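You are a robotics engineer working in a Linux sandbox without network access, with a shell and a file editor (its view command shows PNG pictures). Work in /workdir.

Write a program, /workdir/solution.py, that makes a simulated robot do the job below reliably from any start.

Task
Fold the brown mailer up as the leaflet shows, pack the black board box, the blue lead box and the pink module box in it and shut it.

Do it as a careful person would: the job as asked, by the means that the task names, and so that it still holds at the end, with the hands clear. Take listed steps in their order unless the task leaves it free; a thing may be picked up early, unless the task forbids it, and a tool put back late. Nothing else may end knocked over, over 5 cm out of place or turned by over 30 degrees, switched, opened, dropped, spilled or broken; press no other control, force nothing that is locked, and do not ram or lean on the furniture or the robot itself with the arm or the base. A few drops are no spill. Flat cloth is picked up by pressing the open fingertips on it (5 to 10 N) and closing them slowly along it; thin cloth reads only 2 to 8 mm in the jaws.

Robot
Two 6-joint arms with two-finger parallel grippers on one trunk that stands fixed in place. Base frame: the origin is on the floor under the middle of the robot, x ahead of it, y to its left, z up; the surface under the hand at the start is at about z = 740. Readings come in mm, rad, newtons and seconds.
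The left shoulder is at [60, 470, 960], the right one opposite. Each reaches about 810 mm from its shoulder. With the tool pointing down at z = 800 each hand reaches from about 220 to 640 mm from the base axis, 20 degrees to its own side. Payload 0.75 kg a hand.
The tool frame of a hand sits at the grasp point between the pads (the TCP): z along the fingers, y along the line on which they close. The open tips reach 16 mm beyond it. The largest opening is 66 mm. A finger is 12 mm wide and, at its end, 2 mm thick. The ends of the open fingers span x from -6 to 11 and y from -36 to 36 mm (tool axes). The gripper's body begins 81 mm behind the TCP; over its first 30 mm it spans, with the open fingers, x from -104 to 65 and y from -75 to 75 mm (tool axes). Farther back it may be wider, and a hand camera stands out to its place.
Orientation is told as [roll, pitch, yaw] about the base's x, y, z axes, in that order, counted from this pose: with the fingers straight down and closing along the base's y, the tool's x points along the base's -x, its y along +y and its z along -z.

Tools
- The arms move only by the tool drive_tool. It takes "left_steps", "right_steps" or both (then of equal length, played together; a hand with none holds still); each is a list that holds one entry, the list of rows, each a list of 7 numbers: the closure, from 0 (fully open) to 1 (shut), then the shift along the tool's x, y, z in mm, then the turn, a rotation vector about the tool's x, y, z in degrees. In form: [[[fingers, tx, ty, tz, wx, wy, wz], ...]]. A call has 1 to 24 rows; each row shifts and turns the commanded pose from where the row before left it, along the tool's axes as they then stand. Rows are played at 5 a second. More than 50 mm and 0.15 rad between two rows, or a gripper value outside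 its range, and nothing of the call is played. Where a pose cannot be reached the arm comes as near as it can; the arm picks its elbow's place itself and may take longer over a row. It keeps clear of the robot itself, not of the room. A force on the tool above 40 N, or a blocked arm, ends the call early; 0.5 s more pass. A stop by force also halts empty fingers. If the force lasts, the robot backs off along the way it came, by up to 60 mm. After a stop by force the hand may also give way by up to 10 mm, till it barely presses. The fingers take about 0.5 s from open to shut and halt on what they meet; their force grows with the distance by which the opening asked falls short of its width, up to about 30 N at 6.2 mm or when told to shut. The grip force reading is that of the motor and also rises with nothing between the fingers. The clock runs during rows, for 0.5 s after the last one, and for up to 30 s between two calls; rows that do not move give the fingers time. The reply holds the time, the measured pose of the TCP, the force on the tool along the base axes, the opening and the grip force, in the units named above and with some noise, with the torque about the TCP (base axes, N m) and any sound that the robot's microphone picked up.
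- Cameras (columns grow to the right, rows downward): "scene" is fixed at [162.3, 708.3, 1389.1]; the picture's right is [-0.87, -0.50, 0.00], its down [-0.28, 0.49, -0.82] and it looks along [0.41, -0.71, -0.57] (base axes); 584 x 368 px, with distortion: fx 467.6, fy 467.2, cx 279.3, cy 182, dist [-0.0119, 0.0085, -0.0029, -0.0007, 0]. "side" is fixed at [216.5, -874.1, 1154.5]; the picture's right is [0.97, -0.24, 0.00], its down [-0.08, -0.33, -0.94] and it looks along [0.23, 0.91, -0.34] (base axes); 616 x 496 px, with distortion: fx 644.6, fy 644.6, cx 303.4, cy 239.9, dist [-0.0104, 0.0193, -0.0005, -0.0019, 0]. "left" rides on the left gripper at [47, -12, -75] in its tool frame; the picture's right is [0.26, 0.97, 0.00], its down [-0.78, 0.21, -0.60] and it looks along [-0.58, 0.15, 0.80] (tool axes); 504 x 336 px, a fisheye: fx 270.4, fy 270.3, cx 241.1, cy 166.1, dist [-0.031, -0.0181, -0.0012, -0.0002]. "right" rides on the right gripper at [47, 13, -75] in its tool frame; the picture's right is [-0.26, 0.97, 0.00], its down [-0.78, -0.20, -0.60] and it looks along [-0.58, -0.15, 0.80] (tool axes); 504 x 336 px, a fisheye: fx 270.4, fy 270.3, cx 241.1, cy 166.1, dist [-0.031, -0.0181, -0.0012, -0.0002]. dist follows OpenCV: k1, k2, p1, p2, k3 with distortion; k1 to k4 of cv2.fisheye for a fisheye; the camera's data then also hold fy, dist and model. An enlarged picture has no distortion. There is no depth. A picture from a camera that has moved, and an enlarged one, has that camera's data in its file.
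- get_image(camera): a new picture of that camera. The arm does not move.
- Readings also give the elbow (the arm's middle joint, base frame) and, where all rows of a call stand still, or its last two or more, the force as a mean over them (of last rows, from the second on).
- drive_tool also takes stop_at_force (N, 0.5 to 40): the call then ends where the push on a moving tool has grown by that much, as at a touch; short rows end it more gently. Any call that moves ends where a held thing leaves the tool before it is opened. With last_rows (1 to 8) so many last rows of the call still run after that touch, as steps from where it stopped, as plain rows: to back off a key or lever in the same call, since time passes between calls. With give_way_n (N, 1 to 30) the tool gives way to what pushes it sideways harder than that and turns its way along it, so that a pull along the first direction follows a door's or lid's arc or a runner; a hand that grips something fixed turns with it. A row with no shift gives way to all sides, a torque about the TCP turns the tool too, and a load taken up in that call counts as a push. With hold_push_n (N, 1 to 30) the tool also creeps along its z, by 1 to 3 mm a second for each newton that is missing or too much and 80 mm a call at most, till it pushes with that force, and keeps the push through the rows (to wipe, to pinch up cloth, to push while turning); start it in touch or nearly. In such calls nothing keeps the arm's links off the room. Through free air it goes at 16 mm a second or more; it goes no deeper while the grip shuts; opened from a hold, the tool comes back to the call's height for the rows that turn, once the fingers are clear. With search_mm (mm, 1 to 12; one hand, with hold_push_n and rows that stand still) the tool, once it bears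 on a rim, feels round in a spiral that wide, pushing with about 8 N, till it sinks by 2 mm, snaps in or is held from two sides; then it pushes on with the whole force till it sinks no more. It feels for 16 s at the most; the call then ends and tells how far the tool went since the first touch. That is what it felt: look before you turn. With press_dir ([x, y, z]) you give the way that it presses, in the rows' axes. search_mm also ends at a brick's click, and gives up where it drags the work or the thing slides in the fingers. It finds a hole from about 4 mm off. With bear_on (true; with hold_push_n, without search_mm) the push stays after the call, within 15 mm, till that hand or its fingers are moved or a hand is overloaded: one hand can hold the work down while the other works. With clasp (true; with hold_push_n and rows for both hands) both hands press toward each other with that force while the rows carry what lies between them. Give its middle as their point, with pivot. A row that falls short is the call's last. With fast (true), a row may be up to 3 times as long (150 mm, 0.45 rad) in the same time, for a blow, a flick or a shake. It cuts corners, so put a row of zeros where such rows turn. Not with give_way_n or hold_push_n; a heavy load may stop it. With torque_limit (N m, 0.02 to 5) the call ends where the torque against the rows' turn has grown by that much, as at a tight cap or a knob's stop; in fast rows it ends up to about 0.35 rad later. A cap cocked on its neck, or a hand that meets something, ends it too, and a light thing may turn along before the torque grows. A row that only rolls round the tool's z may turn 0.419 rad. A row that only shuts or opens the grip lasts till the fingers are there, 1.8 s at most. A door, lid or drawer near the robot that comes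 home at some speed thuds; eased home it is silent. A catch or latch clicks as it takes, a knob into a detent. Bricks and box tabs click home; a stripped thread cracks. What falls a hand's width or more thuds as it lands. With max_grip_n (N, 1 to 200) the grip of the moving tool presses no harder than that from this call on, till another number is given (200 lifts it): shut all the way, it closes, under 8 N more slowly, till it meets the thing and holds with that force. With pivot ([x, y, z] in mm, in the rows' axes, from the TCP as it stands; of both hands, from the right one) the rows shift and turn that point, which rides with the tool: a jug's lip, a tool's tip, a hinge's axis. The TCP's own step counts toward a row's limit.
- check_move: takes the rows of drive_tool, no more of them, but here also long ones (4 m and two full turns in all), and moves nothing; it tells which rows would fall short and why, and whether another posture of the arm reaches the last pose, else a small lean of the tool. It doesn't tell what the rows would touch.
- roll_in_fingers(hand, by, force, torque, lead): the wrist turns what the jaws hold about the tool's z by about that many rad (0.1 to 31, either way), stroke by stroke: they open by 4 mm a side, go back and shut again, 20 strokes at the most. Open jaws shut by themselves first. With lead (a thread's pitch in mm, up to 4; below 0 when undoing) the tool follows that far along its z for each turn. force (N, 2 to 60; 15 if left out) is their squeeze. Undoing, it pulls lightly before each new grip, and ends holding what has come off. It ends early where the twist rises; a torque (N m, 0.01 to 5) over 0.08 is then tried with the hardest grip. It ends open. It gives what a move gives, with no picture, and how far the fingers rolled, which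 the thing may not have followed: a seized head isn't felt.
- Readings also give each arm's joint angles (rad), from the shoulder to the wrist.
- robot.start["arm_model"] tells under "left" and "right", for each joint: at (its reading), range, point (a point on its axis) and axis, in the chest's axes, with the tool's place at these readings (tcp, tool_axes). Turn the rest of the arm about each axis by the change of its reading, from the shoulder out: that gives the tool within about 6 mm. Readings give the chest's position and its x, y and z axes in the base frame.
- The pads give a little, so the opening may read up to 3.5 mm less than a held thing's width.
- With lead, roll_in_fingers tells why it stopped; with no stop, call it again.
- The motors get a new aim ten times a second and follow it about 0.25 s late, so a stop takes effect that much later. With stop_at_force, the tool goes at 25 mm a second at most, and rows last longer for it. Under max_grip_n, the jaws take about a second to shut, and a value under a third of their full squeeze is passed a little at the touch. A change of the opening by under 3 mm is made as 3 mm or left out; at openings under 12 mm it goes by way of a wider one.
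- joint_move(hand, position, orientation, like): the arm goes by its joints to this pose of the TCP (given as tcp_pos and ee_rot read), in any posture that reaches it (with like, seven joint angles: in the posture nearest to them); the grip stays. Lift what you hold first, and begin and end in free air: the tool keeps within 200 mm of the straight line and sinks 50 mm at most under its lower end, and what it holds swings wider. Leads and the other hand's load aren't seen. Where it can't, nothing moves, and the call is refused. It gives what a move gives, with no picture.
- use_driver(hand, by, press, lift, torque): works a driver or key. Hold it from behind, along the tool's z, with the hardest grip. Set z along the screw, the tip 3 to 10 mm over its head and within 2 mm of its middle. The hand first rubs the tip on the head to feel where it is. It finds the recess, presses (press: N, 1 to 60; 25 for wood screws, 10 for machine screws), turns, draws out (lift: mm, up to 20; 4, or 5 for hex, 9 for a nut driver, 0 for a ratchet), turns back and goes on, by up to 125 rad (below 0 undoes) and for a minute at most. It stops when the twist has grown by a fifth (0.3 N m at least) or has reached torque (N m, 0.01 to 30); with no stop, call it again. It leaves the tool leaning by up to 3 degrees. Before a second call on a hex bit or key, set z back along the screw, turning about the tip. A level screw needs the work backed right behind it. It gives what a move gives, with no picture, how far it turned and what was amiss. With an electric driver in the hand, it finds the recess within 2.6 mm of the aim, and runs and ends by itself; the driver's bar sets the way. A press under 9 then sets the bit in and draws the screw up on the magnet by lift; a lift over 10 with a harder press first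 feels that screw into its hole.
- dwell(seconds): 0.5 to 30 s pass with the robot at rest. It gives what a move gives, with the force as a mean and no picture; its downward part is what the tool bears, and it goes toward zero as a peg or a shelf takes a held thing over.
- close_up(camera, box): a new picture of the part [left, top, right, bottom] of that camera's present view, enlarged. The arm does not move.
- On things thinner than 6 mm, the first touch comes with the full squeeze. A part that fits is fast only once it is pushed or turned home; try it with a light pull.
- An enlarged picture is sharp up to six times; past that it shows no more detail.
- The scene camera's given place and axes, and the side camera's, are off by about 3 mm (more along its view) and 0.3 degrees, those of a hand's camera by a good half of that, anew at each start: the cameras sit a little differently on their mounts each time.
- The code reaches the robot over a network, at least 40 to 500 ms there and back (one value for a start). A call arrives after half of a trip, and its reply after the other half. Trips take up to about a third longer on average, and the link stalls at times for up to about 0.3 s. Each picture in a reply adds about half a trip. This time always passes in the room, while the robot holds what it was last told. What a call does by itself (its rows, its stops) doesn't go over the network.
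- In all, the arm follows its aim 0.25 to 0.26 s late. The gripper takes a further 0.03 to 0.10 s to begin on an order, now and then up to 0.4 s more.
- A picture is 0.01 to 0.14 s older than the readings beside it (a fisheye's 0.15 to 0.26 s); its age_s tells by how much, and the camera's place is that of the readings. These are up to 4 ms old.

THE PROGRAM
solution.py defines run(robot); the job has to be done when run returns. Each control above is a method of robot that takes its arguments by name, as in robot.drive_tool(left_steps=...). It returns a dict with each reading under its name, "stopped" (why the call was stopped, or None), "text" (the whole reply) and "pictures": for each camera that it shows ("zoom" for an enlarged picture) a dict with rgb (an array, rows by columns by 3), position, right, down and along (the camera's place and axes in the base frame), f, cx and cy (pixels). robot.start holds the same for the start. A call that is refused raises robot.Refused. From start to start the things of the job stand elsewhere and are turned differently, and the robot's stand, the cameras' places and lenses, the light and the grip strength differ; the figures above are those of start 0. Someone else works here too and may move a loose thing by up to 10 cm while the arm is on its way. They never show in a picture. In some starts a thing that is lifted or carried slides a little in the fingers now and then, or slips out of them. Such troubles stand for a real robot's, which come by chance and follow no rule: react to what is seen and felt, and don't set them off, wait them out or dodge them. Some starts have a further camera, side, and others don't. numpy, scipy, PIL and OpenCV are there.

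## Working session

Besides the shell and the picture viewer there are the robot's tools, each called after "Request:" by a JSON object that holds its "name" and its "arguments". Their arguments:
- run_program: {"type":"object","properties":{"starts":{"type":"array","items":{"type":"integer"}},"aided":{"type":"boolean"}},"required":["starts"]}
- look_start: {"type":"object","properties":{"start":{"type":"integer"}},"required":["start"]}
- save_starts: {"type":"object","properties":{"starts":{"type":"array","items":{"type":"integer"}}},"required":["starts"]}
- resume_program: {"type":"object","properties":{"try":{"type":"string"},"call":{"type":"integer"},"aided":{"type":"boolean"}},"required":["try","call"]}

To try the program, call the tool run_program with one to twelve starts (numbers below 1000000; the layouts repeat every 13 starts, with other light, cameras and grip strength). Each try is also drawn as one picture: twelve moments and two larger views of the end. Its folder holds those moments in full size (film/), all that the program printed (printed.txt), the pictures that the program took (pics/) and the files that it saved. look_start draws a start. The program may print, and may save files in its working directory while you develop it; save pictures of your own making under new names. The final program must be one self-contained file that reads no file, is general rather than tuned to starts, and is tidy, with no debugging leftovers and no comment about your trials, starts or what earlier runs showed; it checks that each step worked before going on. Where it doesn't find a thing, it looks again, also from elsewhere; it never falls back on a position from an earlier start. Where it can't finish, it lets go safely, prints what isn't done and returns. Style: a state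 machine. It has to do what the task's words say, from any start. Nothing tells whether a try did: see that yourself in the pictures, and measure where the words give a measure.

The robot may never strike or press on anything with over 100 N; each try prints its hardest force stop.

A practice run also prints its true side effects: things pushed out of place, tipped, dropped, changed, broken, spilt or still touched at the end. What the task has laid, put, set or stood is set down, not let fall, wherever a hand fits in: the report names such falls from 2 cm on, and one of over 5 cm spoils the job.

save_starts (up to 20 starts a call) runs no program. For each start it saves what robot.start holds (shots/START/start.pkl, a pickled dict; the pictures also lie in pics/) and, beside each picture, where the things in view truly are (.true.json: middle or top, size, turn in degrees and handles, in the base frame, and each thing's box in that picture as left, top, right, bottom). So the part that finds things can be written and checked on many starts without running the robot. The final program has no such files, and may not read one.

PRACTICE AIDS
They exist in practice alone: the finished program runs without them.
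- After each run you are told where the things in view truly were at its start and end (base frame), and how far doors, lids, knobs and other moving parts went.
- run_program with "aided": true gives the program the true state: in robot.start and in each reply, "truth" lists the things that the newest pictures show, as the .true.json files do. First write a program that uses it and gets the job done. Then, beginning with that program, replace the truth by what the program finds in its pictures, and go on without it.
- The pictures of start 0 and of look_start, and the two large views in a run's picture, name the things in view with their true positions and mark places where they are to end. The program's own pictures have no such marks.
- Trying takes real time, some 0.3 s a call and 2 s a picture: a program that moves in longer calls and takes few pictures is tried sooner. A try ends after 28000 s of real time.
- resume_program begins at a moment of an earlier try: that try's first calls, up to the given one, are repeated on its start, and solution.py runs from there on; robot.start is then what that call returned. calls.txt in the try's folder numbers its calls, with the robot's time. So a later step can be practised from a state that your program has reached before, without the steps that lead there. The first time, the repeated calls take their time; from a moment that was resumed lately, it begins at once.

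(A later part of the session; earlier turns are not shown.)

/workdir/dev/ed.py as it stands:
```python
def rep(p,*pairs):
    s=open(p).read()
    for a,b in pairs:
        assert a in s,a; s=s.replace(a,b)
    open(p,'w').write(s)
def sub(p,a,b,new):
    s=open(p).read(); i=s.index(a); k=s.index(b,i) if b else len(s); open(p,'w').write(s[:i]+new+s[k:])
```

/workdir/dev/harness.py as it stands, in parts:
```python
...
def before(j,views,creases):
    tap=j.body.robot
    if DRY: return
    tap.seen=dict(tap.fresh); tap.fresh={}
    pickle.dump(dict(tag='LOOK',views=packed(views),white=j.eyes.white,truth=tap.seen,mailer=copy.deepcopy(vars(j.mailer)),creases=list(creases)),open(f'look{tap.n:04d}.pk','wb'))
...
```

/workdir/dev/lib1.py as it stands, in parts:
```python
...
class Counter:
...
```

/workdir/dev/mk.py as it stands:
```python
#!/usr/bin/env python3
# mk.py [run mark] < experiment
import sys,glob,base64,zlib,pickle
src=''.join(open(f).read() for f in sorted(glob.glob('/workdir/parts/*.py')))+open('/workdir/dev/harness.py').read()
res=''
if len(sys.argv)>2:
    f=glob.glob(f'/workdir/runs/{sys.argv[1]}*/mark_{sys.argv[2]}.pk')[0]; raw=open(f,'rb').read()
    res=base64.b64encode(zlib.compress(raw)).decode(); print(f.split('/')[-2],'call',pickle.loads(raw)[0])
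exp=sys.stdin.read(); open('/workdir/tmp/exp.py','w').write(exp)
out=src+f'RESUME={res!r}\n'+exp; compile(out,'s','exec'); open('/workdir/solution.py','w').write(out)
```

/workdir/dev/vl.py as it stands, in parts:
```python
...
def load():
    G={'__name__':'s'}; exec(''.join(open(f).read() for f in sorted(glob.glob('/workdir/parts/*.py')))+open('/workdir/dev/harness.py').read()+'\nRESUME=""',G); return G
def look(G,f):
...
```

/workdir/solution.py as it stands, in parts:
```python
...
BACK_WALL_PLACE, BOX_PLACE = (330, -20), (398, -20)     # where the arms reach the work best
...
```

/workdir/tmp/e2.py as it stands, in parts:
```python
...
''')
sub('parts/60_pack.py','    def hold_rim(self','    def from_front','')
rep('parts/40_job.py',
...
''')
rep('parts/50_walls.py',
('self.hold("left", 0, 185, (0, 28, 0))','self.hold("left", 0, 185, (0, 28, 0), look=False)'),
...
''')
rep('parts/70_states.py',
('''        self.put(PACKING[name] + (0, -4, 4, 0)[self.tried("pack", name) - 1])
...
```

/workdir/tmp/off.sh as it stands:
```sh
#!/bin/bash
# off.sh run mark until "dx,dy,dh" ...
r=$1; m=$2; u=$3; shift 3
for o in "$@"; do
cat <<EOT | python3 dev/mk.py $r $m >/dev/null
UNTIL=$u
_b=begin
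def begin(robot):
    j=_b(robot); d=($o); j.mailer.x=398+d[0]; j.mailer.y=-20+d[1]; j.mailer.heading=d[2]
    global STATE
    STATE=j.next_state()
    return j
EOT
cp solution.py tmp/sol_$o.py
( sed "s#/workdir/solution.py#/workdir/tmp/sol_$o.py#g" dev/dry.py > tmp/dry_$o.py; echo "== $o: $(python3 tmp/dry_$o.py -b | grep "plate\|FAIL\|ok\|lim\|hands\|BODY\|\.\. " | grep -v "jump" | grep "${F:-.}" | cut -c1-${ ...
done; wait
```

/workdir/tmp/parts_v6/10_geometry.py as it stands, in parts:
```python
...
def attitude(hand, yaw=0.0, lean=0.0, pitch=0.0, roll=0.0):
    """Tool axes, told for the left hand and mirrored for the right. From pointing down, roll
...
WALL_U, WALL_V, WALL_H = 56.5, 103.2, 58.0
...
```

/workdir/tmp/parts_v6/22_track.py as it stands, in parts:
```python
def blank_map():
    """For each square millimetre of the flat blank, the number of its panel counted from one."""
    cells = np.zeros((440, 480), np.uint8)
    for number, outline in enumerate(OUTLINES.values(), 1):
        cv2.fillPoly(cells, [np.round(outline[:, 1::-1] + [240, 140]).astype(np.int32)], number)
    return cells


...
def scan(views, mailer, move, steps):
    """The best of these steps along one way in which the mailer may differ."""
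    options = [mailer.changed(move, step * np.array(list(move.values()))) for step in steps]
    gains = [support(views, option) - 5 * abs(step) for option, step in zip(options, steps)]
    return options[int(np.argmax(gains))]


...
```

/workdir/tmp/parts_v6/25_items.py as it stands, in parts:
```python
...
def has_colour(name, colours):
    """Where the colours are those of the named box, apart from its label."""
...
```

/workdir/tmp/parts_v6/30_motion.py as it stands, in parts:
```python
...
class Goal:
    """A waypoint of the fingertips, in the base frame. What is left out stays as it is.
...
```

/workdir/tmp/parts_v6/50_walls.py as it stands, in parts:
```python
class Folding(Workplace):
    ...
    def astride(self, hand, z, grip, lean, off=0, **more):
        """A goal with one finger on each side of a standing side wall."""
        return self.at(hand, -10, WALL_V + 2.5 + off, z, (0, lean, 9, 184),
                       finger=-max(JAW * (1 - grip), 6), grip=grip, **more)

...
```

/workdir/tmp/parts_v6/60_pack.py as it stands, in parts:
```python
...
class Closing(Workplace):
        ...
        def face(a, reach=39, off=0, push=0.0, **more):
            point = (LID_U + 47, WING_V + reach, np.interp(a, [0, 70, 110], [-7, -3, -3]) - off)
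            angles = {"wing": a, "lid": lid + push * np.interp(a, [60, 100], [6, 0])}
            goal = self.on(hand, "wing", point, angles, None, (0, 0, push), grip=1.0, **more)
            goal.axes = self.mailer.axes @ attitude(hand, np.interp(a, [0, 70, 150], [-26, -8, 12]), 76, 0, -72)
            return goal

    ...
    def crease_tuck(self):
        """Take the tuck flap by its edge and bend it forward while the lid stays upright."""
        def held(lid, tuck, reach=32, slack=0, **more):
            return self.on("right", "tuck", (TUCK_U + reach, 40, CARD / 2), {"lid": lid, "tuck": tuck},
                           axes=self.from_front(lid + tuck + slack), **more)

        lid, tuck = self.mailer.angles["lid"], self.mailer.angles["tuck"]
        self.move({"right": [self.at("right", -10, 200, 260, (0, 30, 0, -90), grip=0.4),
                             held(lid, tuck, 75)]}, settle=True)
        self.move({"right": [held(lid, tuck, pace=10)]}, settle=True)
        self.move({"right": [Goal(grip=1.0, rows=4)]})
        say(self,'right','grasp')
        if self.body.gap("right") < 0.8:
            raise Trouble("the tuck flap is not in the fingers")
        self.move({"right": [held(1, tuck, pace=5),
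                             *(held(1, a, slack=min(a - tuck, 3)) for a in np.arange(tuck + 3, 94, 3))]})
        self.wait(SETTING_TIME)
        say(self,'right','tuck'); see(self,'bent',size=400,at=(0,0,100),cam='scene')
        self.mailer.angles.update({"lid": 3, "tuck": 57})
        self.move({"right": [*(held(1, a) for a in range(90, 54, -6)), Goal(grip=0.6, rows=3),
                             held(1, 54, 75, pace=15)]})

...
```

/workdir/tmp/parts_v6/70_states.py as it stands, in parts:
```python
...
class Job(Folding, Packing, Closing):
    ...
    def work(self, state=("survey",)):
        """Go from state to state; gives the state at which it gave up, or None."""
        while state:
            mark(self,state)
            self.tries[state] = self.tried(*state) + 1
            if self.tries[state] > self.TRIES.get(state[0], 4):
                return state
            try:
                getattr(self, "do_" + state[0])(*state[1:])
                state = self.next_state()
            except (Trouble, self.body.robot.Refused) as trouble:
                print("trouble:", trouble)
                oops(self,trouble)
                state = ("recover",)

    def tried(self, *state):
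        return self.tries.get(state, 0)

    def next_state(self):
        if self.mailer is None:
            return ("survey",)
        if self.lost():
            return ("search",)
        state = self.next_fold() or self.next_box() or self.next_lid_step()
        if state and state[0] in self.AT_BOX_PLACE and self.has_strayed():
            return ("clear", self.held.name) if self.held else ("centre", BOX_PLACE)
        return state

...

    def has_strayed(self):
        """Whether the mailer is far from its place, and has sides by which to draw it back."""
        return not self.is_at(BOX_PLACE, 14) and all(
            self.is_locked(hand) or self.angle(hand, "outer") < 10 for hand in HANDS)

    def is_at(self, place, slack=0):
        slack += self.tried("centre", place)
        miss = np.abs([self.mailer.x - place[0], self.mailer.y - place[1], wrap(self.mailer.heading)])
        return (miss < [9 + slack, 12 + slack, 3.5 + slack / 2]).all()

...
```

```bash
cd /workdir; sed -n 1,257p parts/10_geometry.py
```

```text
import re
from contextlib import suppress

import cv2
import numpy as np
from scipy.optimize import least_squares
from scipy.spatial.transform import Rotation

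HANDS = ("left", "right")
SIGN = {"left": 1, "right": -1}
OTHER = {"left": "right", "right": "left"}
TABLE = 740.0
UP = np.array([0.0, 0.0, 1.0])
DOWNWARD = np.diag([-1.0, 1.0, -1.0])


# ---------------------------------------------------------------- geometry

def unit(v):
    v = np.asarray(v, float)
    return v / (np.linalg.norm(v, axis=-1, keepdims=True) + 1e-12)


def sind(a):
    return np.sin(np.radians(a))


def cosd(a):
    return np.cos(np.radians(a))


def wrap(a, period=360.0):
    return (a + period / 2) % period - period / 2


def from_rotvec(v):
    t = np.linalg.norm(v)
    if t < 1e-12:
        return np.eye(3)
    x, y, z = np.asarray(v) / t
    k = np.array([[0, -z, y], [z, 0, -x], [-y, x, 0]])
    return np.eye(3) + np.sin(t) * k + (1 - np.cos(t)) * k @ k


def to_rotvec(m):
    return Rotation.from_matrix(m).as_rotvec()


def turn(axis, degrees):
    return from_rotvec(unit(axis) * np.radians(degrees))


def attitude(hand, yaw=0.0, lean=0.0, pitch=0.0, roll=0.0):
    """Tool axes, told for the left hand and mirrored for the right. From pointing down, roll
    spins the tool, pitch swings the fingers ahead, lean swings them inward, and yaw turns all
    that about the vertical."""
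    s = SIGN[hand]
    return (turn(UP, s * yaw) @ turn([-s, 0, 0], lean) @ turn([0, -1, 0], pitch)
            @ turn(UP, s * roll) @ DOWNWARD)


class Kinematics:
    """The six turning joints of one arm, from robot.start["arm_model"]."""

    JOINTS = [0, 1, 3, 4, 5, 6]

    def __init__(self, start, hand):
        model = start["arm_model"][hand]
        chest = np.array([0.0, 0.0, round(start["chest position"][2])])
        self.home = np.array(model["at"])[self.JOINTS]
        self.limits = np.array(model["range"])[self.JOINTS]
        self.limits[2, 0] = np.radians(15)      # the elbow is never stretched right out
        self.points = np.array(model["point"])[self.JOINTS] + chest
        self.axes = unit(np.array(model["axis"])[self.JOINTS])
        self.tcp = np.array(model["tcp"]) + chest
        self.tool = Rotation.from_matrix(np.array(model["tool_axes"]).T).as_matrix()

    def chain(self, q):
        """TCP, tool axes, and each joint's point and axis."""
        rot, shift, points, axes = np.eye(3), np.zeros(3), [], []
        for point, axis, angle in zip(self.points, self.axes, q - self.home):
            points.append(rot @ point + shift)
            axes.append(rot @ axis)
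            step = from_rotvec(axis * angle)
            shift = shift + rot @ (point - step @ point)
            rot = rot @ step
        return rot @ self.tcp + shift, rot @ self.tool, np.array(points), np.array(axes)

    def forward(self, q):
        return self.chain(q)[:2]

    def inverse(self, p, rot, q):
        """The joint angles nearest to q for a pose, and the miss in mm."""
        q = np.array(q, float)
        for _ in range(40):
            here, axes_now, points, axes = self.chain(q)
            miss = np.r_[p - here, 200 * to_rotvec(rot @ axes_now.T)]
            if np.abs(miss).max() < 0.02:
                break
            jac = np.vstack([np.cross(axes, here - points).T, 200 * axes.T])
            step = np.linalg.solve(jac.T @ jac + 4 * np.eye(6), jac.T @ miss)
            step *= min(1.0, 0.4 / (np.abs(step).max() + 1e-12))
            q = np.clip(q + step, self.limits[:, 0] + 0.03, self.limits[:, 1] - 0.03)
        return q, float(np.linalg.norm(miss))


# ---------------------------------------------------------------- the mailer
# Its frame lies on the table under the middle of the floor panel: u toward the
# lid, v to the left, z up. Panels are given as they lie in the flat blank.

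CARD = 3.0
WALL_U, WALL_V, WALL_H = 56.5, 103.2, 58.0
EAR_V, RIM_V, INNER_V, EDGE_V = 100.0, 161.4, 168.0, 225.0
LID_U, TUCK_U, WING_V = 114.5, 224.5, 91.5


def mirrored(half):
    return half + [(u, -v) for u, v in half[::-1] if v]


def make_panels():
    """name: (parent, a point of the crease, its axis, outline)."""
    panels = {
        "floor": (None, None, None, mirrored([(-WALL_U, WALL_V), (WALL_U, WALL_V)])),
        "front": ("floor", (-WALL_U, 0), (0, 1), mirrored(
            [(-104, 0), (-107, 7.4), (-114.5, 10.5), (-114.5, 100.5), (-WALL_U, 100.5)])),
        "back": ("floor", (WALL_U, 0), (0, -1), mirrored([(WALL_U, 100.5), (LID_U, 100.5)])),
        "lid": ("back", (LID_U, 0), (0, -1), mirrored([(LID_U, 93), (225.5, 93)])),
        "tuck": ("lid", (TUCK_U, 0), (0, -1), mirrored(
            [(TUCK_U, 88.5), (255, 88.5), (263, 87), (270.5, 82), (275.5, 75), (277, 66)])),
    }
    ear = [(59.5, EAR_V), (59.5, 149), (64, 153), (97, 153), (111, 128), (112.5, EAR_V)]
    wing = [(116, WING_V), (116, 95), (122, 108), (132, 120), (146, 132), (162, 141),
            (201, 141), (218.5, WING_V)]
    for side, s in SIGN.items():
        for name, parent, crease, outline in (
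                ("front ear", "front", EAR_V, [(-u, v) for u, v in ear]),
                ("back ear", "back", EAR_V, ear),
                ("wing", "lid", WING_V, wing),
                ("outer", "floor", WALL_V,
                 [(-57.5, WALL_V), (-57.5, RIM_V + 1), (57.5, RIM_V + 1), (57.5, WALL_V)]),
                ("rim", side + " outer", RIM_V,
                 [(-54, RIM_V), (-54, INNER_V), (54, INNER_V), (54, RIM_V)]),
                ("inner", side + " rim", INNER_V,
                 [(-54, INNER_V), (-51.5, EDGE_V), (-40, EDGE_V), (-38, 228), (-21, 228),
                  (-19, EDGE_V), (19, EDGE_V), (21, 228), (38, 228), (40, EDGE_V),
                  (51.5, EDGE_V), (54, INNER_V)])):
            panels[f"{side} {name}"] = (
                parent, (0, s * crease), (s, 0), [(u, s * v) for u, v in outline])
    return panels


PANELS = make_panels()
CREASES = [name for name in PANELS if name != "floor"]
PLACE = ("x", "y", "heading")


def sided(hand, name):
    """The full name of a panel, on that hand's side where there are two."""
    return name if name in PANELS else f"{hand} {name}"


def border_samples(outline, step):
    """Points along an outline and the outward normals there."""
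    poly = np.array(outline, float)
    nxt = np.roll(poly, -1, 0)
    sense = np.sign((poly[:, 0] * nxt[:, 1] - poly[:, 1] * nxt[:, 0]).sum())
    points, normals = [], []
    for a, b in zip(poly, nxt):
        length = np.linalg.norm(b - a)
        if length < 8:
            continue
        t = (b - a) / length
        n = max(1, int((length - 3) // step))
        for d in (np.arange(n) + 0.5) / n * (length - 3) + 1.5:
            points.append([*(a + t * d), CARD / 2])
            normals.append([sense * t[1], -sense * t[0], 0])
    return np.array(points), np.array(normals)


def dense_outline(outline, step=12.0):
    poly = np.array(outline, float)
    pieces = [np.linspace(a, b, int(np.linalg.norm(b - a) // step) + 1, endpoint=False)
              for a, b in zip(poly, np.roll(poly, -1, 0))]
    flat = np.vstack(pieces)
    return np.c_[flat, np.full(len(flat), CARD / 2)]


BORDERS = {name: border_samples(panel[3], 5.0) for name, panel in PANELS.items()}
OUTLINES = {name: dense_outline(panel[3]) for name, panel in PANELS.items()}


class Mailer:
    """Where the mailer lies and how far each crease is folded, in mm and degrees."""

    def __init__(self, x, y, heading, angles=None, z=TABLE):
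        self.x, self.y, self.z, self.heading = x, y, z, heading
        self.angles = dict(angles or dict.fromkeys(CREASES, 0.0))

    @property
    def origin(self):
        return np.array([self.x, self.y, self.z])

    @property
    def axes(self):
        return turn(UP, self.heading)

    def to_base(self, p):
        return self.origin + np.asarray(p, float) @ self.axes.T

    def to_local(self, p):
        return (np.asarray(p, float) - self.origin) @ self.axes

    def changed(self, keys=(), steps=()):
        """A copy with steps added to its place or to its creases."""
        other = Mailer(self.x, self.y, self.heading, self.angles, self.z)
        for key, step in zip(keys, steps):
            if key in other.angles:
                other.angles[key] += step
            else:
                setattr(other, key, getattr(other, key) + step)
        return other

    def supposing(self, angles):
        other = self.changed()
        other.angles.update(angles)
        return other

    def frames(self):
        """For each panel the rotation and shift that take blank points to the base frame."""
        frames = {"floor": (self.axes, self.origin)}
        for name in CREASES:
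            parent, point, axis, _ = PANELS[name]
            rot, shift = frames[parent]
            fold = turn([*axis, 0], self.angles[name])
            point = np.array([*point, CARD / 2])
            frames[name] = (rot @ fold, shift + rot @ (point - fold @ point))
        return frames


# ---------------------------------------------------------------- the boxes to pack

SIZES = {"black": (74.0, 50.0, 19.0), "blue": (80.0, 46.0, 21.0), "pink": (56.0, 42.0, 34.0)}


class Item:
    """A box that lies flat; heading is that of its long side."""

    def __init__(self, name, x, y, heading, size=None, floor=TABLE):
        self.name, self.heading, self.size = name, heading, size or SIZES[name]
        self.floor, self.centre = floor, np.array([x, y, floor + self.size[2] / 2])
        self.grip_height = max(5.0, self.size[2] - 16)
        self.hand, self.grasp = "left" if y > 0 else "right", None

    def corners(self):
        spans = np.array([(a, b, 0) for a in (-0.5, 0.5) for b in (-0.5, 0.5)]) * self.size
        return (self.centre + spans @ turn(UP, self.heading).T)[:, :2]
```

```bash
cd /workdir; N=3 tmp/off.sh 078_start34 lid1 None 10,0,0 19,5,2 24,5,3 24,-20,-5 24,22,5 24,-20,5 24,22,-5
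```

```text
== 19,5,2: DRY FAIL Trouble('the place [485. -53. 984.] is out of reach') [('run', 2153), ('work', 1845), ('oops', 2134), ('work', 1841), ('do_lid', 2031), ('crease_tuck', 1770), ('plan', 771), ('leg', 799)];
== 24,5,3: DRY FAIL Trouble('the place [490. -51. 984.] is out of reach') [('run', 2153), ('work', 1845), ('oops', 2134), ('work', 1841), ('do_lid', 2031), ('crease_tuck', 1770), ('plan', 771), ('leg', 799)];
== 24,22,5: DRY FAIL Trouble('the place [492. -32. 984.] is out of reach') [('run', 2153), ('work', 1845), ('oops', 2134), ('work', 1841), ('do_lid', 2031), ('crease_tuck', 1770), ('plan', 771), ('leg', 799)];
== 24,22,-5: DRY FAIL Trouble('the place [485. -44. 984.] is out of reach') [('run', 2153), ('work', 1845), ('oops', 2134), ('work', 1841), ('do_lid', 2031), ('crease_tuck', 1770), ('plan', 771), ('leg', 799)];
== 10,0,0:  .. lid1;dry ok;
== 24,-20,-5:  .. lid1;dry ok;
== 24,-20,5:  .. lid1;dry ok;
```

```bash
cd /workdir; python3 - <<'E'
import sys; sys.path.insert(0,'dev')
from ed import rep
rep('parts/60_pack.py',("held(lid, tuck, 75)]}, settle=True)","held(lid, tuck, 68, slack=8)]}, settle=True)"))
E
N=3 tmp/off.sh 078_start34 lid1 None 19,5,2 28,5,3 28,-28,-10 28,28,10 28,-28,10 28,28,-10 -24,0,0 -24,26,10 -24,-26,-10
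```

```text
== 19,5,2:  .. lid1;dry ok;
== 28,5,3:  .. lid1;dry ok;
== 28,-28,-10:  .. lid1;dry ok;
== -24,26,10:  .. lid1;dry ok;
== -24,0,0:  .. lid1;dry ok;
== -24,-26,-10:  .. lid1;dry ok;
== 28,28,10:  .. lid1;dry ok;
== 28,28,-10:  .. lid1;dry ok;
== 28,-28,10:  .. lid1;dry ok;
```

```bash
cd /workdir; cat parts/20_vision.py parts/22_track.py parts/25_items.py
```

```text
# ---------------------------------------------------------------- pictures

# Cuts through a finger: place along the tool's z, span in x, span outward from the pad.
FINGER_SECTIONS = [(19, (-6, 9), (-1.5, 4)), (-14, (-17, 18), (1, 19)), (-44, (-30, 26), (4, 36)),
                   (-70, (-36, 26), (5, 50))]


def project(cam, points):
    """Pixels of base-frame points; points that the lens cannot see land far outside."""
    d = np.asarray(points, float) - cam["position"]
    x, y, z = d @ cam["right"], d @ cam["down"], d @ cam["along"]
    k = cam.get("dist")
    if cam.get("model") == "fisheye":
        r = np.hypot(x, y) + 1e-9
        t = np.minimum(np.arctan2(r, z), 1.5)
        scale = t * (1 + k[0] * t**2 + k[1] * t**4 + k[2] * t**6 + k[3] * t**8) / r
        scale = np.where(t > 1.2, scale * (1 + 10 * (t - 1.2)), scale)
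        a, b = x * scale, y * scale
    else:
        z = np.maximum(z, 1.0)
        a, b = np.clip(x / z, -3, 3), np.clip(y / z, -3, 3)
        if k is not None:
            r2 = np.minimum(a * a + b * b, 1.5)
            radial = 1 + k[0] * r2 + k[1] * r2**2 + k[4] * r2**3
            a, b = (a * radial + 2 * k[2] * a * b + k[3] * (r2 + 2 * a * a),
                    b * radial + k[2] * (r2 + 2 * b * b) + 2 * k[3] * a * b)
    return np.stack([cam["cx"] + cam["f"] * a, cam["cy"] + cam.get("fy", cam["f"]) * b], -1)


def moved_camera(cam, rot, shift):
    """The camera after the rigid motion p -> rot p + shift."""
    moved = {key: rot @ cam[key] for key in ("right", "down", "along")}
    return dict(cam, position=rot @ cam["position"] + shift, **moved)


def nudged_camera(cam, nudge):
    """The camera shifted (mm) and turned (degrees) in its own axes."""
    axes = np.column_stack([cam["right"], cam["down"], cam["along"]])
    rot = from_rotvec(axes @ np.radians(nudge[3:]))
    return moved_camera(cam, rot, cam["position"] + axes @ nudge[:3] - rot @ cam["position"])


def sample(image, pixels):
    if not pixels.size:
        return np.zeros(pixels.shape[:-1] + image.shape[2:], np.float32)
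    pixels = pixels.astype(np.float32)
    return cv2.remap(image, pixels[..., 0], pixels[..., 1], cv2.INTER_LINEAR,
                     borderValue=(np.nan,) * 4)


def grown(mask, cells):
    return cv2.dilate(mask.astype(np.uint8), np.ones((2 * cells + 1,) * 2, np.uint8)) > 0


def table_grid(step, xs=(150, 780), ys=(-600, 460), z=TABLE):
    x, y = np.meshgrid(np.arange(*xs, step), np.arange(*ys, step), indexing="ij")
    return np.stack([x, y, np.full(x.shape, z)], -1).astype(float)


def table_colour(cam):
    """The colour that the bare table top has in a picture, or None if it shows too little."""
    seen = sample(cam["rgb"].astype(np.float32),
                  project(cam, table_grid(10, (250, 620), (-480, 380)))).reshape(-1, 3)
    seen = seen[np.isfinite(seen).all(1)]
    if len(seen) < 60:
        return None
    return np.median(seen[seen[:, 2] >= np.percentile(seen[:, 2], 80)], 0) + 1


def balanced(cam, white):
    """A picture's colours with the table as white, and NaN for what is hidden."""
    colours = cv2.GaussianBlur(cam["rgb"].astype(np.float32), (0, 0), 0.6) / np.float32(white)
    if "hidden" in cam:
        colours[cam["hidden"]] = np.nan
    return colours


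def brownness(colours):
    return (colours[..., 0] - colours[..., 2]) / (colours.sum(-1) + 0.06)


def is_card(colours):
    total = colours.sum(-1) + 0.06
    green = (2 * colours[..., 1] - colours[..., 0] - colours[..., 2]) / total
    return (brownness(colours) > 0.075) & (np.abs(green) < 0.075) & (total > 0.35)


def is_table(colours):
    return (np.abs(brownness(colours)) < 0.04) & (colours.mean(-1) > 0.55)


def find_blank(views):
    """Match the flat blank's shape with a top view of the table; gives it and a score to 1."""
    step, half = 5.0, 62
    grid = table_grid(step)
    votes, count = np.zeros(grid.shape[:2]), np.zeros(grid.shape[:2])
    for cam in views:
        colours = sample(cam["colours"], project(cam, grid))
        card, table = is_card(colours), is_table(colours)
        votes += card * 1.0 - table
        count += card | table
    votes = cv2.copyMakeBorder((votes / np.maximum(count, 1)).astype(np.float32),
                               half, half, half, half, cv2.BORDER_CONSTANT, value=0)
    best = (-1.0, None)
    for heading in range(-180, 180, 3):
        shape = np.zeros((2 * half + 1,) * 2, np.uint8)
        for outline in OUTLINES.values():
            cells = (outline @ turn(UP, heading).T)[:, 1::-1] / step + half
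            cv2.fillPoly(shape, [np.round(cells * 8).astype(np.int32)], 1, shift=3)
        pattern = 2.0 * shape - cv2.dilate(shape, np.ones((11, 11), np.uint8))
        match = cv2.matchTemplate(votes, pattern.astype(np.float32), cv2.TM_CCORR)
        match /= np.abs(pattern).sum()
        i, j = np.unravel_index(match.argmax(), match.shape)
        if match[i, j] > best[0]:
            best = (float(match[i, j]), Mailer(grid[i, j, 0], grid[i, j, 1], float(heading)))
    return best[1], best[0]


def silhouette(cam, frames):
    mask = np.zeros(cam["rgb"].shape[:2], np.uint8)
    faces = np.array([-CARD / 2, 0, CARD / 2])[:, None, None] * UP
    places = [(OUTLINES[name] + faces) @ rot.T + shift for name, (rot, shift) in frames.items()]
    pixels = np.round(project(cam, np.concatenate(places, 1)) * 8).astype(np.int32)
    for panel in np.split(pixels, np.cumsum([len(OUTLINES[name]) for name in frames])[:-1], 1):
        for face in panel:
            cv2.fillPoly(mask, [np.ascontiguousarray(face)], 1, shift=3)
    return mask


class Contour:
    """Points of the mailer's outline in one picture, with the pixels where they are found."""

    def __init__(self, cam, mailer, reach_mm):
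        frames = mailer.frames()
        mask = silhouette(cam, frames).astype(np.float32)
        names, points, pixels, normals = [], [], [], []
        for name, (rot, shift) in frames.items():
            flat, outward = BORDERS[name]
            place = flat @ rot.T + shift
            here = project(cam, place)
            along = unit(project(cam, place + np.cross(UP, outward) @ rot.T) - here)
            normal = along[:, ::-1] * [1, -1]
            normal *= np.sign(((project(cam, place + outward @ rot.T) - here) * normal)
                              .sum(1))[:, None]
            face = np.sign(((project(cam, place + rot[:, 2]) - here) * normal).sum(1))
            flat = flat + CARD / 2 * face[:, None] * UP
            here = project(cam, flat @ rot.T + shift)
            beyond = here[:, None] + normal[:, None] * np.array([2.5, 5.0])[:, None]
            keep = sample(mask, beyond).sum(1) < 0.2
            names += [name] * int(keep.sum())
            points.append(flat[keep])
            pixels.append(here[keep])
            normals.append(normal[keep])
        self.names, self.points = np.array(names, str), np.vstack(points)
        self.found, self.normals = np.vstack(pixels), np.vstack(normals)
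        self.scale = np.ones(len(names))
        if names:
            self.search(cam, mailer, reach_mm)

    def search(self, cam, mailer, reach_mm):
        """Look along each normal for the step from card to something light and not brown."""
        self.scale = np.linalg.norm(self.places(mailer.frames()) - cam["position"], axis=1) / cam["f"]
        reach = np.clip(reach_mm / self.scale, 2.5, 45)
        gap = int(np.clip(2 * CARD / np.median(self.scale), 5, 16))
        offsets = np.arange(-np.ceil(reach.max()) - gap, np.ceil(reach.max()) + gap + 0.1, 0.5)
        colours = sample(cam["colours"],
                         self.found[:, None] + self.normals[:, None] * offsets[:, None])
        brown, light = brownness(colours), colours[..., 2]
        mid = np.arange(2 * gap, len(offsets) - 2 * gap)
        inside = np.minimum(brown[:, mid - 2 * gap], brown[:, mid - gap - 2])
        outside = np.maximum(brown[:, mid + 4], brown[:, mid + gap + 2])
        valid = ((inside - outside > 0.05) & (outside < 0.06) & (outside > -0.06)
                 & (np.minimum(light[:, mid + 4], light[:, mid + gap + 2]) > 0.4)
                 & (np.abs(offsets[mid]) <= reach[:, None]))
        rise = np.nan_to_num(light[:, mid + 1] - light[:, mid - 1])
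        score = np.where(valid, rise * (1 - 0.3 * np.abs(offsets[mid]) / reach[:, None]), 0)
        best = np.clip(score.argmax(1), 1, len(mid) - 2)
        rows = np.arange(len(best))
        a, b, c = (rise[rows, best + k] for k in (-1, 0, 1))
        fine = np.clip((c - a) / (2 * np.maximum(2 * b - a - c, 1e-6)), -1, 1)
        self.found = self.found + self.normals * (offsets[mid][best] + fine / 2)[:, None]
        keep = score[rows, best] > 0.03
        for field in ("names", "points", "found", "normals", "scale"):
            setattr(self, field, getattr(self, field)[keep])

    def places(self, frames):
        places = np.empty_like(self.points)
        for name in set(self.names):
            rot, shift = frames[name]
            chosen = self.names == name
            places[chosen] = self.points[chosen] @ rot.T + shift
        return places

    def misses(self, cam, frames):
        """How far the model's points lie from the found edges, in mm."""
        off = project(cam, self.places(frames)) - self.found
        return (off * self.normals).sum(1) * self.scale


def fit_contours(model, spreads, reaches, start=None):
    """Fit parameters x, of known spreads about zero, where model(x) gives (cameras, mailer).

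    Gives x, its standard errors and the number of outline points that agree with it."""
    spreads = np.asarray(spreads, float)
    x = np.zeros(len(spreads)) if start is None else np.array(start, float)
    prior = np.diag(spreads**-2)
    for reach in reaches:
        cams, mailer = model(x)
        contours = [Contour(cam, mailer, reach) for cam in cams]

        def misses(y):
            cams, mailer = model(y)
            frames = mailer.frames()
            return np.concatenate([c.misses(cam, frames) for c, cam in zip(contours, cams)])

        miss = misses(x)
        jac = np.stack([(misses(x + 0.05 * e) - miss) / 0.05 for e in np.eye(len(x))], 1)
        soft = max(0.7, reach / 4)
        move = np.zeros(len(x))
        for _ in range(8):
            weight = 0.25 / (soft**2 + (miss + jac @ move)**2)
            normal = jac.T @ (jac * weight[:, None]) + prior
            move = -np.linalg.solve(normal, jac.T @ (weight * miss) + prior @ x)
        x = x + move
    agree = int((np.abs(miss + jac @ move) < 1.5).sum())
    return x, np.sqrt(np.diag(np.linalg.inv(normal))), agree



def blank_map():
    """For each square millimetre of the flat blank, the number of its panel counted from one."""
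    cells = np.zeros((440, 480), np.uint8)
    for number, outline in enumerate(OUTLINES.values(), 1):
        cv2.fillPoly(cells, [np.round(outline[:, 1::-1] + [240, 140]).astype(np.int32)], number)
    return cells


BLANK_MAP = blank_map()


def panel_at(points):
    cells = np.clip(points[..., :2] + [140.5, 240.5], 0, [439, 479]).astype(int)
    return BLANK_MAP[cells[..., 0], cells[..., 1]].astype(int) - 1


def cut_edges():
    """Points along the edges where the card is cut, and the numbers of their panels."""
    borders = [border_samples(panel[3], 2.5) for panel in PANELS.values()]
    points = [flat[panel_at(flat + 2 * outward) < 0] for flat, outward in borders]
    return np.vstack(points), np.repeat(np.arange(len(points)), list(map(len, points)))


CUT_POINTS, CUT_PANELS = cut_edges()


def add_evidence(cam):
    """Mark where a picture shows card, where it surely does not, and where it has edges."""
    colours = cam["colours"]
    light = (brownness(colours) < 0.06) & (colours.mean(-1) > 0.55)
    cam["votes"] = is_card(colours).astype(np.float32) - light
    shade = np.log(colours.sum(-1) + 0.2)
    slope = np.hypot(cv2.Sobel(shade, -1, 1, 0), cv2.Sobel(shade, -1, 0, 1)) / 8
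    edges = cv2.GaussianBlur(np.minimum(slope / 0.06, 1), (0, 0), 1) - 0.33
    cam["edges"] = np.where(grown(cam["votes"] > 0, 3), edges, 0).astype(np.float32)


def support(views, mailer):
    """How well the pictures bear out a mailer, by its silhouette and its cut edges."""
    frames = mailer.frames()
    rots, shifts = map(np.array, zip(*frames.values()))
    places = np.einsum("nij,nj->ni", rots[CUT_PANELS], CUT_POINTS) + shifts[CUT_PANELS]
    local = (places - shifts[:, None]) @ rots
    numbers = np.arange(len(frames))[:, None]
    total = 0.0
    for cam in views:
        total += (cam["votes"] * silhouette(cam, frames)).sum()
        ray = (cam["position"] - shifts[:, None]) @ rots - local
        part = (CARD / 2 - local[..., 2]) / (ray[..., 2] + 1e-9)
        covered = (part > 0.01) & (panel_at(local + part[..., None] * ray) == numbers)
        pixels = project(cam, places[~covered.any(0)])
        once = np.unique(pixels // 4 @ [1, 9999], return_index=True)[1]
        total += 30 * np.nansum(sample(cam["edges"], pixels[None, once]))
    return total


def scan(views, mailer, move, steps):
    """The best of these steps along one way in which the mailer may differ."""
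    options = [mailer.changed(move, step * np.array(list(move.values()))) for step in steps]
    gains = [support(views, option) - 5 * abs(step) for option, step in zip(options, steps)]
    return options[int(np.argmax(gains))]


def refined(views, mailer, creases, reaches):
    keys = [*PLACE, *creases]
    x = fit_contours(lambda x: (views, mailer.changed(keys, x)),
                     [15, 15, 5] + [3] * len(creases), reaches)[0]
    return mailer.changed(keys, x)


def located(views, mailer):
    """The mailer, slid and turned to about where the pictures show it."""
    for cam in views:
        add_evidence(cam)
    for steps in (np.arange(-120, 121, 12), np.arange(-36, 37, 6), np.arange(-9, 10, 3)):
        for move in ({"x": 1}, {"y": 1}, {"heading": 0.3}):
            mailer = scan(views, mailer, move, steps)
    return mailer


def has_moved(views, mailer):
    seen = located(views, mailer)
    shift = np.linalg.norm(seen.origin - mailer.origin) + 2 * abs(seen.heading - mailer.heading)
    log('   glance',round(shift),round(support(views, seen)),round(support(views, mailer)))
    return shift > 8 and support(views, seen) > 1.15 * support(views, mailer)


def track(views, mailer, creases):
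    """The mailer as the pictures show it, starting from how it is thought to be."""
    mailer = refined(views, located(views, mailer), [], [8, 5])
    moves = [{name: 1} for name in creases]
    moves += [{name: 1, parent: -1} for name in creases for parent in creases
              if parent == PANELS[name][0] and PANELS[name][2] == PANELS[parent][2]]
    fits = []
    for order in (moves, moves[::-1]):
        fit = mailer
        for steps in (np.arange(-20, 21, 4), np.arange(-88, 89, 4), np.arange(-24, 25, 3), np.arange(-6, 7)):
            for move in order:
                fit = scan(views, fit, move, steps)
        fits.append(refined(views, fit, creases, [5, 3]))
    return max(fits, key=lambda fit: support(views, fit))


def hidden_pixels(cam, tcp, axes, gap):
    """What the hand's own fingers and the rim of its lens take from its camera's picture."""
    rows, columns = np.indices(cam["rgb"].shape[:2])
    hidden = (np.hypot(columns - cam["cx"], rows - cam["cy"]) > 0.94 * cam["f"]).astype(np.uint8)
    for side in (1, -1):
        points = np.array([(x, side * (gap / 2 + y), z) for z, xs, ys in FINGER_SECTIONS
                           for x in np.linspace(*xs, 5) for y in ys])
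        pixels = project(cam, tcp + points @ axes.T)
        cv2.fillConvexPoly(hidden, cv2.convexHull(np.round(pixels).astype(np.int32)), 1)
    return hidden > 0


def has_colour(name, colours):
    """Where the colours are those of the named box, apart from its label."""
    total = colours.sum(-1) + 0.06
    red, green, blue = np.moveaxis(colours, -1, 0) / total
    if name == "blue":
        return blue - red > 0.09
    if name == "pink":
        return (red - green > 0.04) & (blue - green > 0)
    return (total < 1.35) & (np.abs(blue - red) < 0.09) & (red - green < 0.03)


def item_outline(cam, x, y, heading, size):
    """The part of the table that a box covers as seen from a camera."""
    corners = np.array([(a, b, c) for a in (-0.5, 0.5) for b in (-0.5, 0.5) for c in (0, 1)])
    corners = [x, y, TABLE] + (corners * size) @ turn(UP, heading).T - cam["position"]
    shadow = cam["position"] + corners * ((TABLE - cam["position"][2]) / corners[:, 2:])
    return shadow[cv2.convexHull(shadow[:, :2].astype(np.float32), returnPoints=False)[:, 0], :2]


def beyond_outline(outline, points):
    """How far points lie outside a convex outline; below zero inside it."""
    normals = unit(np.roll(outline, -1, 0) - outline)[:, ::-1] * [1, -1]
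    return (points @ normals.T - (outline * normals).sum(1)).max(1)


def fit_item(cam, name, rim):
    """Fit a box, lying flat or on its side, to points of its outline: (miss in mm, item)."""
    length, width, height = SIZES[name]
    seen, fits = rim.mean(0), []
    for size, doubt in (((length, width, height), 0.0), ((length, height, width), 1.0)):
        def misses(x):
            return beyond_outline(item_outline(cam, *x, size), rim)

        guess = seen + (cam["position"][:2] - seen) * size[2] / 2 / (cam["position"][2] - TABLE)
        for heading in (0, 60, 120):
            fit = least_squares(misses, [*guess, heading], loss="soft_l1", max_nfev=15)
            fits.append((np.abs(fit.fun).mean() + doubt, Item(name, *fit.x, size)))
    return min(fits, key=lambda fit: fit[0])


def sightings(cam, name):
    """What in a picture may be the named box on the table, as (doubt, item)."""
    step = 1.5
    grid = table_grid(step, (200, 770), (-590, 440))
    colours = sample(cam["colours"], project(cam, grid))
    unseen = ~np.isfinite(colours).all(-1)
    if name != "black":
        unseen |= has_colour("black", colours) & (colours.sum(-1) < 0.9)
    mask = ~grown(~grown(has_colour(name, colours), 3), 3)
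    usable, clear = grown(mask, 2) & ~grown(unseen, 2), ~grown(unseen, 2)
    for blob in cv2.findContours(mask.astype(np.uint8), cv2.RETR_EXTERNAL, cv2.CHAIN_APPROX_NONE)[0]:
        hull = cv2.convexHull(blob)
        area = cv2.contourArea(hull) * step**2
        if not 1200 < area < 14000:
            continue
        inside = cv2.fillConvexPoly(np.zeros(mask.shape, np.uint8), hull, 1) > 0
        rim = grid[inside & grown(~inside, 1) & usable][::3, :2]
        around = colours[grown(inside, 5) & ~inside & clear]
        if min(len(rim), len(around)) < 20:
            continue
        miss, item = fit_item(cam, name, rim)
        outline = item_outline(cam, *item.centre[:2], item.heading, item.size)
        label = (colours[inside & ~grown(~inside, 4)].mean(-1) > 0.6).sum() * step**2
        yield (miss + 5 * abs(1 - area / cv2.contourArea(outline.astype(np.float32)))
               + 4 * (~is_table(around) & ~is_card(around)).mean()
               + 0.4 * np.linalg.norm(item.centre - cam["position"]) / cam["f"]
               + 2.5 * (name == "black" and label < 300)), item


def find_item(views, name):
    """The likeliest sighting of a box in these pictures, or None."""
    doubt, item = min((seen for cam in views for seen in sightings(cam, name)),
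                      key=lambda seen: seen[0], default=(np.inf, None))
    log('   find',name,f'{doubt:.1f}',item and (item.centre,round(item.heading),item.size[2]))
    return item if doubt < 5.5 else None


def find_in_tray(views, mailer, name):
    """The named box in the folded mailer, known by its white label and the colour round that."""
    grid = mailer.to_base(table_grid(1, (-55, 56), (-96, 97), CARD + SIZES[name][2]))
    found = []
    for cam in views:
        colours = sample(cam["colours"], project(cam, grid))
        white = (colours.min(-1) > 0.4) & (np.abs(brownness(colours)) < 0.05)
        mask = ~grown(~grown(white & ~has_colour("pink", colours), 3), 3)
        for blob in cv2.findContours(mask.astype(np.uint8), cv2.RETR_EXTERNAL, cv2.CHAIN_APPROX_NONE)[0]:
            corners = cv2.boxPoints(cv2.minAreaRect(blob))
            label = cv2.fillConvexPoly(np.zeros(mask.shape, np.uint8), np.int32(corners), 1) > 0
            share = has_colour(name, colours[grown(label, 4) & ~grown(label, 1)]).mean()
            dv, du = max(np.diff(corners, axis=0), key=np.linalg.norm)
            x, y, _ = grid[label].mean(0)
            if label.sum() > 700: log('   tray',name,label.sum(),round(share,2),mailer.to_local([x,y,TABLE])[:2],round(wrap(np.degrees(np.arctan2(dv, du)),180)))
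            if 700 < label.sum() < 3200 and share > 0.5:
                heading = mailer.heading + wrap(np.degrees(np.arctan2(dv, du)), 180)
                found.append((share * label.sum(), Item(name, x, y, heading, floor=TABLE + CARD)))
    return max(found, key=lambda seen: seen[0], default=(0, None))[1]
```

```bash
cd /workdir; N=3 W=120 tmp/off.sh 078_start34 wing_right1 "'lid'" 26,26,10 26,-26,-10 26,-26,10 26,26,-10 -24,26,10 -24,-26,-10
```

```text
== -24,-26,-10: DRY FAIL Trouble('the place [477.  68. 846.] is out of reach') [('run', 2153), ('work', 1845), ('oops', 2134), ('work', ;
== 26,-26,-10: do_wing:2023>fold_wing:1753 rBODY-RW[0-17/28 5]; .. lid1;dry ok;
== 26,-26,10: do_wing:2023>fold_wing:1753 rBODY-RW[0-17/28 5]; .. lid1;dry ok;
== 26,26,10: do_wing:2023>fold_wing:1753 rBODY-RW[0-17/28 5]; .. lid1;dry ok;
== -24,26,10: do_wing:2023>fold_wing:1753 rBODY-RW[0-17/28 5]; .. lid1;dry ok;
== 26,26,-10: do_wing:2023>fold_wing:1753 rBODY-RW[0-17/28 5]; .. lid1;dry ok;
```

```bash
cd /workdir; python3 - <<'E'
import sys; sys.path.insert(0,'dev')
from ed import rep
rep('parts/70_states.py',
("self.AT_BOX_PLACE and self.has_strayed():","self.AT_BOX_PLACE and self.has_strayed(max(0, 14 - 7 * self.tried(*state))):"),
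("""    def has_strayed(self):""","""    def has_strayed(self, slack):"""),
("return not self.is_at(BOX_PLACE, 14) and all(","return not self.is_at(BOX_PLACE, slack) and all("),
("except (Trouble, self.body.robot.Refused) as trouble:","except (Trouble, ValueError, self.body.robot.Refused) as trouble:"))
E
cat > dev/build.py <<'E'
#!/usr/bin/env python3
# the final program: parts without the development calls
import glob,re,ast,sys
DEBUG=re.compile(r'(say|see|log|note|before|after|mark|oops)\(')
out=[]
for f in sorted(glob.glob('/workdir/parts/*.py')):
    for line in open(f).read().split('\n')[:-1]:
        s=line.strip(); ind=line[:len(line)-len(line.lstrip())]
        if DEBUG.match(s) or re.match(r'(for|if) .*: (say|log)\(',s): continue
        line=re.sub(r'; (say|see|log|note)\(.*$','',line)
        out.append(line)
src='\n'.join(out)+'\n'
src=re.sub(r'\n{4,}','\n\n\n',src)
ast.parse(src)
open(sys.argv[1] if len(sys.argv)>1 else '/workdir/solution.py','w').write(src)
E
python3 dev/build.py tmp/final.py; wc tmp/final.py; python3 -m pyflakes tmp/final.py 2>&1 | head; awk 'length>108{print FNR": "length}' tmp/final.py | tr '\n' ' '; grep -n ";" tmp/final.py | grep -v '"""\|#' | head -20; grep -nE "\b(say|see|log|note|titem|mark|oops)\(" tmp/final.py
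```

```text
 2024 11620 98479 tmp/final.py
python3.13: No module named pyflakes
582: 109 1429: 109 1476: 109 1721: 112 1824: 109 518:    shade = np.log(colours.sum(-1) + 0.2)
```

```bash
cd /workdir; python3 - <<'E'
import ast,re,collections
src=open('tmp/final.py').read(); t=ast.parse(src)
words=collections.Counter(re.findall(r'[A-Za-z_]\w*',src))
for n in ast.walk(t):
    if isinstance(n,(ast.FunctionDef,ast.ClassDef)) and words[n.name]<2 and not n.name.startswith(('do_','__')): print('unused def',n.name)
    if isinstance(n,ast.FunctionDef):
        st={x.id for x in ast.walk(n) if isinstance(x,ast.Name) and isinstance(x.ctx,ast.Store)}|{a.arg for a in n.args.args}
        ld={x.id for x in ast.walk(n) if isinstance(x,ast.Name) and isinstance(x.ctx,ast.Load)}
        u=st-ld-{'_','self'}
        if u: print('unused in',n.name,u)
for n in t.body:
    if isinstance(n,ast.Assign):
        for x in ast.walk(n.targets[0]):
            if isinstance(x,ast.Name) and words[x.id]<2: print('unused const',x.id)
E
sed -n '582p;1429p;1476p;1721p;1824p' tmp/final.py; grep -n "^# ---" tmp/final.py; grep -n "#" tmp/final.py | grep -v "# ---" | cut -c1-150
```

```text
unused const WALL_H
        for steps in (np.arange(-20, 21, 4), np.arange(-88, 89, 4), np.arange(-24, 25, 3), np.arange(-6, 7)):
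        self.move({hand: [face(90, 5, reach, 5, rows=5), *(face(90, a, reach, 6) for a in range(10, 81, 5))],
            self.move({hand: [Goal(rows=3), self.astride(hand, 10, 1, 0, push=(0, 0, -3 - squeeze), rows=12),
            goal.axes = self.mailer.axes @ attitude(hand, np.interp(a, [0, 70, 150], [-26, -8, 12]), 76, 0, -72)
        if state and state[0] in self.AT_BOX_PLACE and self.has_strayed(max(0, 14 - 7 * self.tried(*state))):
17:# ---------------------------------------------------------------- geometry
107:# ---------------------------------------------------------------- the mailer
241:# ---------------------------------------------------------------- the boxes to pack
259:# ---------------------------------------------------------------- pictures
697:# ---------------------------------------------------------------- arms
873:# ---------------------------------------------------------------- cameras
939:# ---------------------------------------------------------------- the job
1787:# ---------------------------------------------------------------- the state machine
72:        self.limits[2, 0] = np.radians(15)      # the elbow is never stretched right out
108:# Its frame lies on the table under the middle of the floor panel: u toward the
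109:# lid, v to the left, z up. Panels are given as they lie in the flat blank.
261:# Cuts through a finger: place along the tool's z, span in x, span outward from the pad.
699:TIP = 16.0      # from the TCP to the fingertips
700:WRIST = 216.0   # from the fingertips back to the wrist
701:REACH = 604.0   # from the shoulder to the wrist, at the most
702:JAW = 33.0      # from the TCP to one open finger
724:    STIFFNESS = np.array([43.0, 265.0, 227.0, 10.0, 37.0, 10.4])    # N m per rad
941:HOLD = 19.0         # N asked of a hand that pins the mailer
943:SETTING_TIME = 15   # s for which a crease is kept overbent, so that it springs back less
944:WALL_TIME = 45      # the same for the front and the back wall
945:MIDDLE_U = 4.0      # the middle of the room that the tuck flap leaves
946:GRIP_OFFSET = 6.0   # a box is held this far off its middle, to keep the hand from the lid
947:OVERVIEW = ((-30, 260, 250), (-160, 160, 280))      # places of a hand's camera, from the mailer
950:BACK_WALL_PLACE, BOX_PLACE = (330, -20), (398, -20)     # where the arms reach the work best
951:PACKING = {"black": -40, "blue": 42, "pink": 1.5}       # the order, and the places across the floor
956:WORK_AREA = {"right": -365, "left": 275}     # the hands sweep low between these y
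1472:            if self.body.gap(hand) > 11:        # the tabs are dragging on the floor
1532:        ahead = min(5, item.size[1] / 2 - 0.85 * item.size[2])      # so that it does not tip
```

```bash
cd /workdir; grep -n WALL_H dev/*.py parts/*.py | head; python3 - <<'E'
import sys; sys.path.insert(0,'dev')
from ed import rep
rep('parts/10_geometry.py',("import re\nfrom contextlib",'''"""Folds the mailer, packs the three boxes in it and shuts it.

The blank is fitted to the pictures as a model of hinged panels, which also tells where the
hands and cameras truly are. One hand pins the card while the other folds; each crease is
overbent and kept so for a while. Job, at the end of the file, is the state machine.
"""

import re
from contextlib'''),("WALL_U, WALL_V, WALL_H = 56.5, 103.2, 58.0","WALL_U, WALL_V = 56.5, 103.2"))
rep('parts/22_track.py',("""        for steps in (np.arange(-20, 21, 4), np.arange(-88, 89, 4), np.arange(-24, 25, 3), np.arange(-6, 7)):
            for move in order:
                fit = scan(views, fit, move, steps)""","""        for span, step in ((20, 4), (88, 4), (24, 3), (6, 1)):
            for move in order:
                fit = scan(views, fit, move, np.arange(-span, span + 1, step))"""),
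("\n\n\ndef blank_map():","\n\n\n# ---------------------------------------------------------------- following the mailer\n\ndef blank_map():") if open('parts/22_track.py').read().startswith('\n\n\ndef') else ("\n\ndef blank_map():","\n\n# ---------------------------------------------------------------- following the mailer\n\ndef blank_map():"))
rep('parts/25_items.py',("\n\ndef has_colour(","\n\n# ---------------------------------------------------------------- finding the boxes\n\ndef has_colour("))
rep('parts/20_vision.py',("\n# ---------------------------------------------------------------- pictures","\n\n# ---------------------------------------------------------------- pictures"))
rep('parts/50_walls.py',("""[face(90, 5, reach, 5, rows=5), *(face(90, a, reach, 6) for a in range(10, 81, 5))],""","""[face(90, 5, reach, 5, rows=5),
                          *(face(90, a, reach, 6) for a in range(10, 81, 5))],"""),
("""[Goal(rows=3), self.astride(hand, 10, 1, 0, push=(0, 0, -3 - squeeze), rows=12),
""","""[Goal(rows=3),
                              self.astride(hand, 10, 1, 0, push=(0, 0, -3 - squeeze), rows=12),
"""))
rep('parts/60_pack.py',("""            goal.axes = self.mailer.axes @ attitude(hand, np.interp(a, [0, 70, 150], [-26, -8, 12]), 76, 0, -72)
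""","""            yaw = np.interp(a, [0, 70, 150], [-26, -8, 12])
            goal.axes = self.mailer.axes @ attitude(hand, yaw, 76, 0, -72)
"""))
rep('parts/70_states.py',("self.has_strayed(max(0, 14 - 7 * self.tried(*state))):","self.has_strayed(self.tried(*state)):"),
('''    def has_strayed(self, slack):
        """Whether the mailer is far from its place, and has sides by which to draw it back."""
        return not self.is_at(BOX_PLACE, slack) and all(''','''    def has_strayed(self, tries):
        """Whether the mailer is far from its place, and has sides by which to draw it back.
        Less is allowed for a step that has been tried before."""
        return not self.is_at(BOX_PLACE, max(0, 14 - 7 * tries)) and all('''))
E
python3 dev/build.py tmp/final.py; awk 'length>106{print FNR": "length}' tmp/final.py | tr '\n' ' '; grep -n -B3 -A2 "^# ---" tmp/final.py | cut -c1-70 | head -60; echo "" | python3 dev/mk.py; python3 dev/dry.py -b -l 5 | grep "plate\|FAIL\|ok\|lim\|DONE" | grep -v jump
```

```text
parts/10_geometry.py:112:WALL_U, WALL_V, WALL_H = 56.5, 103.2, 58.0
1122: 107 1688: 108 21-DOWNWARD = np.diag([-1.0, 1.0, -1.0])
22-
23-
24:# ---------------------------------------------------------------- 
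25-
26-def unit(v):
--
111-        return q, float(np.linalg.norm(miss))
112-
113-
114:# ----------------------------------------------------------------
115-# Its frame lies on the table under the middle of the floor panel:
116-# lid, v to the left, z up. Panels are given as they lie in the fl
--
245-        return frames
246-
247-
248:# ----------------------------------------------------------------
249-
250-SIZES = {"black": (74.0, 50.0, 19.0), "blue": (80.0, 46.0, 21.0), 
--
264-        return (self.centre + spans @ turn(UP, self.heading).T)[:,
265-
266-
267:# ----------------------------------------------------------------
268-
269-# Cuts through a finger: place along the tool's z, span in x, span
--
492-    return x, np.sqrt(np.diag(np.linalg.inv(normal))), agree
493-
494-
495:# ----------------------------------------------------------------
496-
497-def blank_map():
--
608-    return hidden > 0
609-
610-
611:# ----------------------------------------------------------------
612-
613-def has_colour(name, colours):
--
706-    return max(found, key=lambda seen: seen[0], default=(0, None))
707-
708-
709:# ----------------------------------------------------------------
710-
711-TIP = 16.0      # from the TCP to the fingertips
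--
882-        return self.reply[hand + "_finger_gap"]
883-
884-
885:# ----------------------------------------------------------------
886-
887-class Eyes:
--
948-        return model(x)[1], agree
949-
950-
951:# ----------------------------------------------------------------
hold:1030>pin:1022 plate 11
hold:1030>pin:1023 plate 11
start_front_crease:1309>let_go:1042 plate 11
ALL DONE
dry ok
```

```bash
cd /workdir; cp -r parts tmp/parts_v7; python3 dev/build.py; cp solution.py tmp/final_v7.py; python3 -c "
G={}; exec(open('solution.py').read(),G); print(G['run'])"
```

```text
<function run at 0x7fb19f10e340>
```

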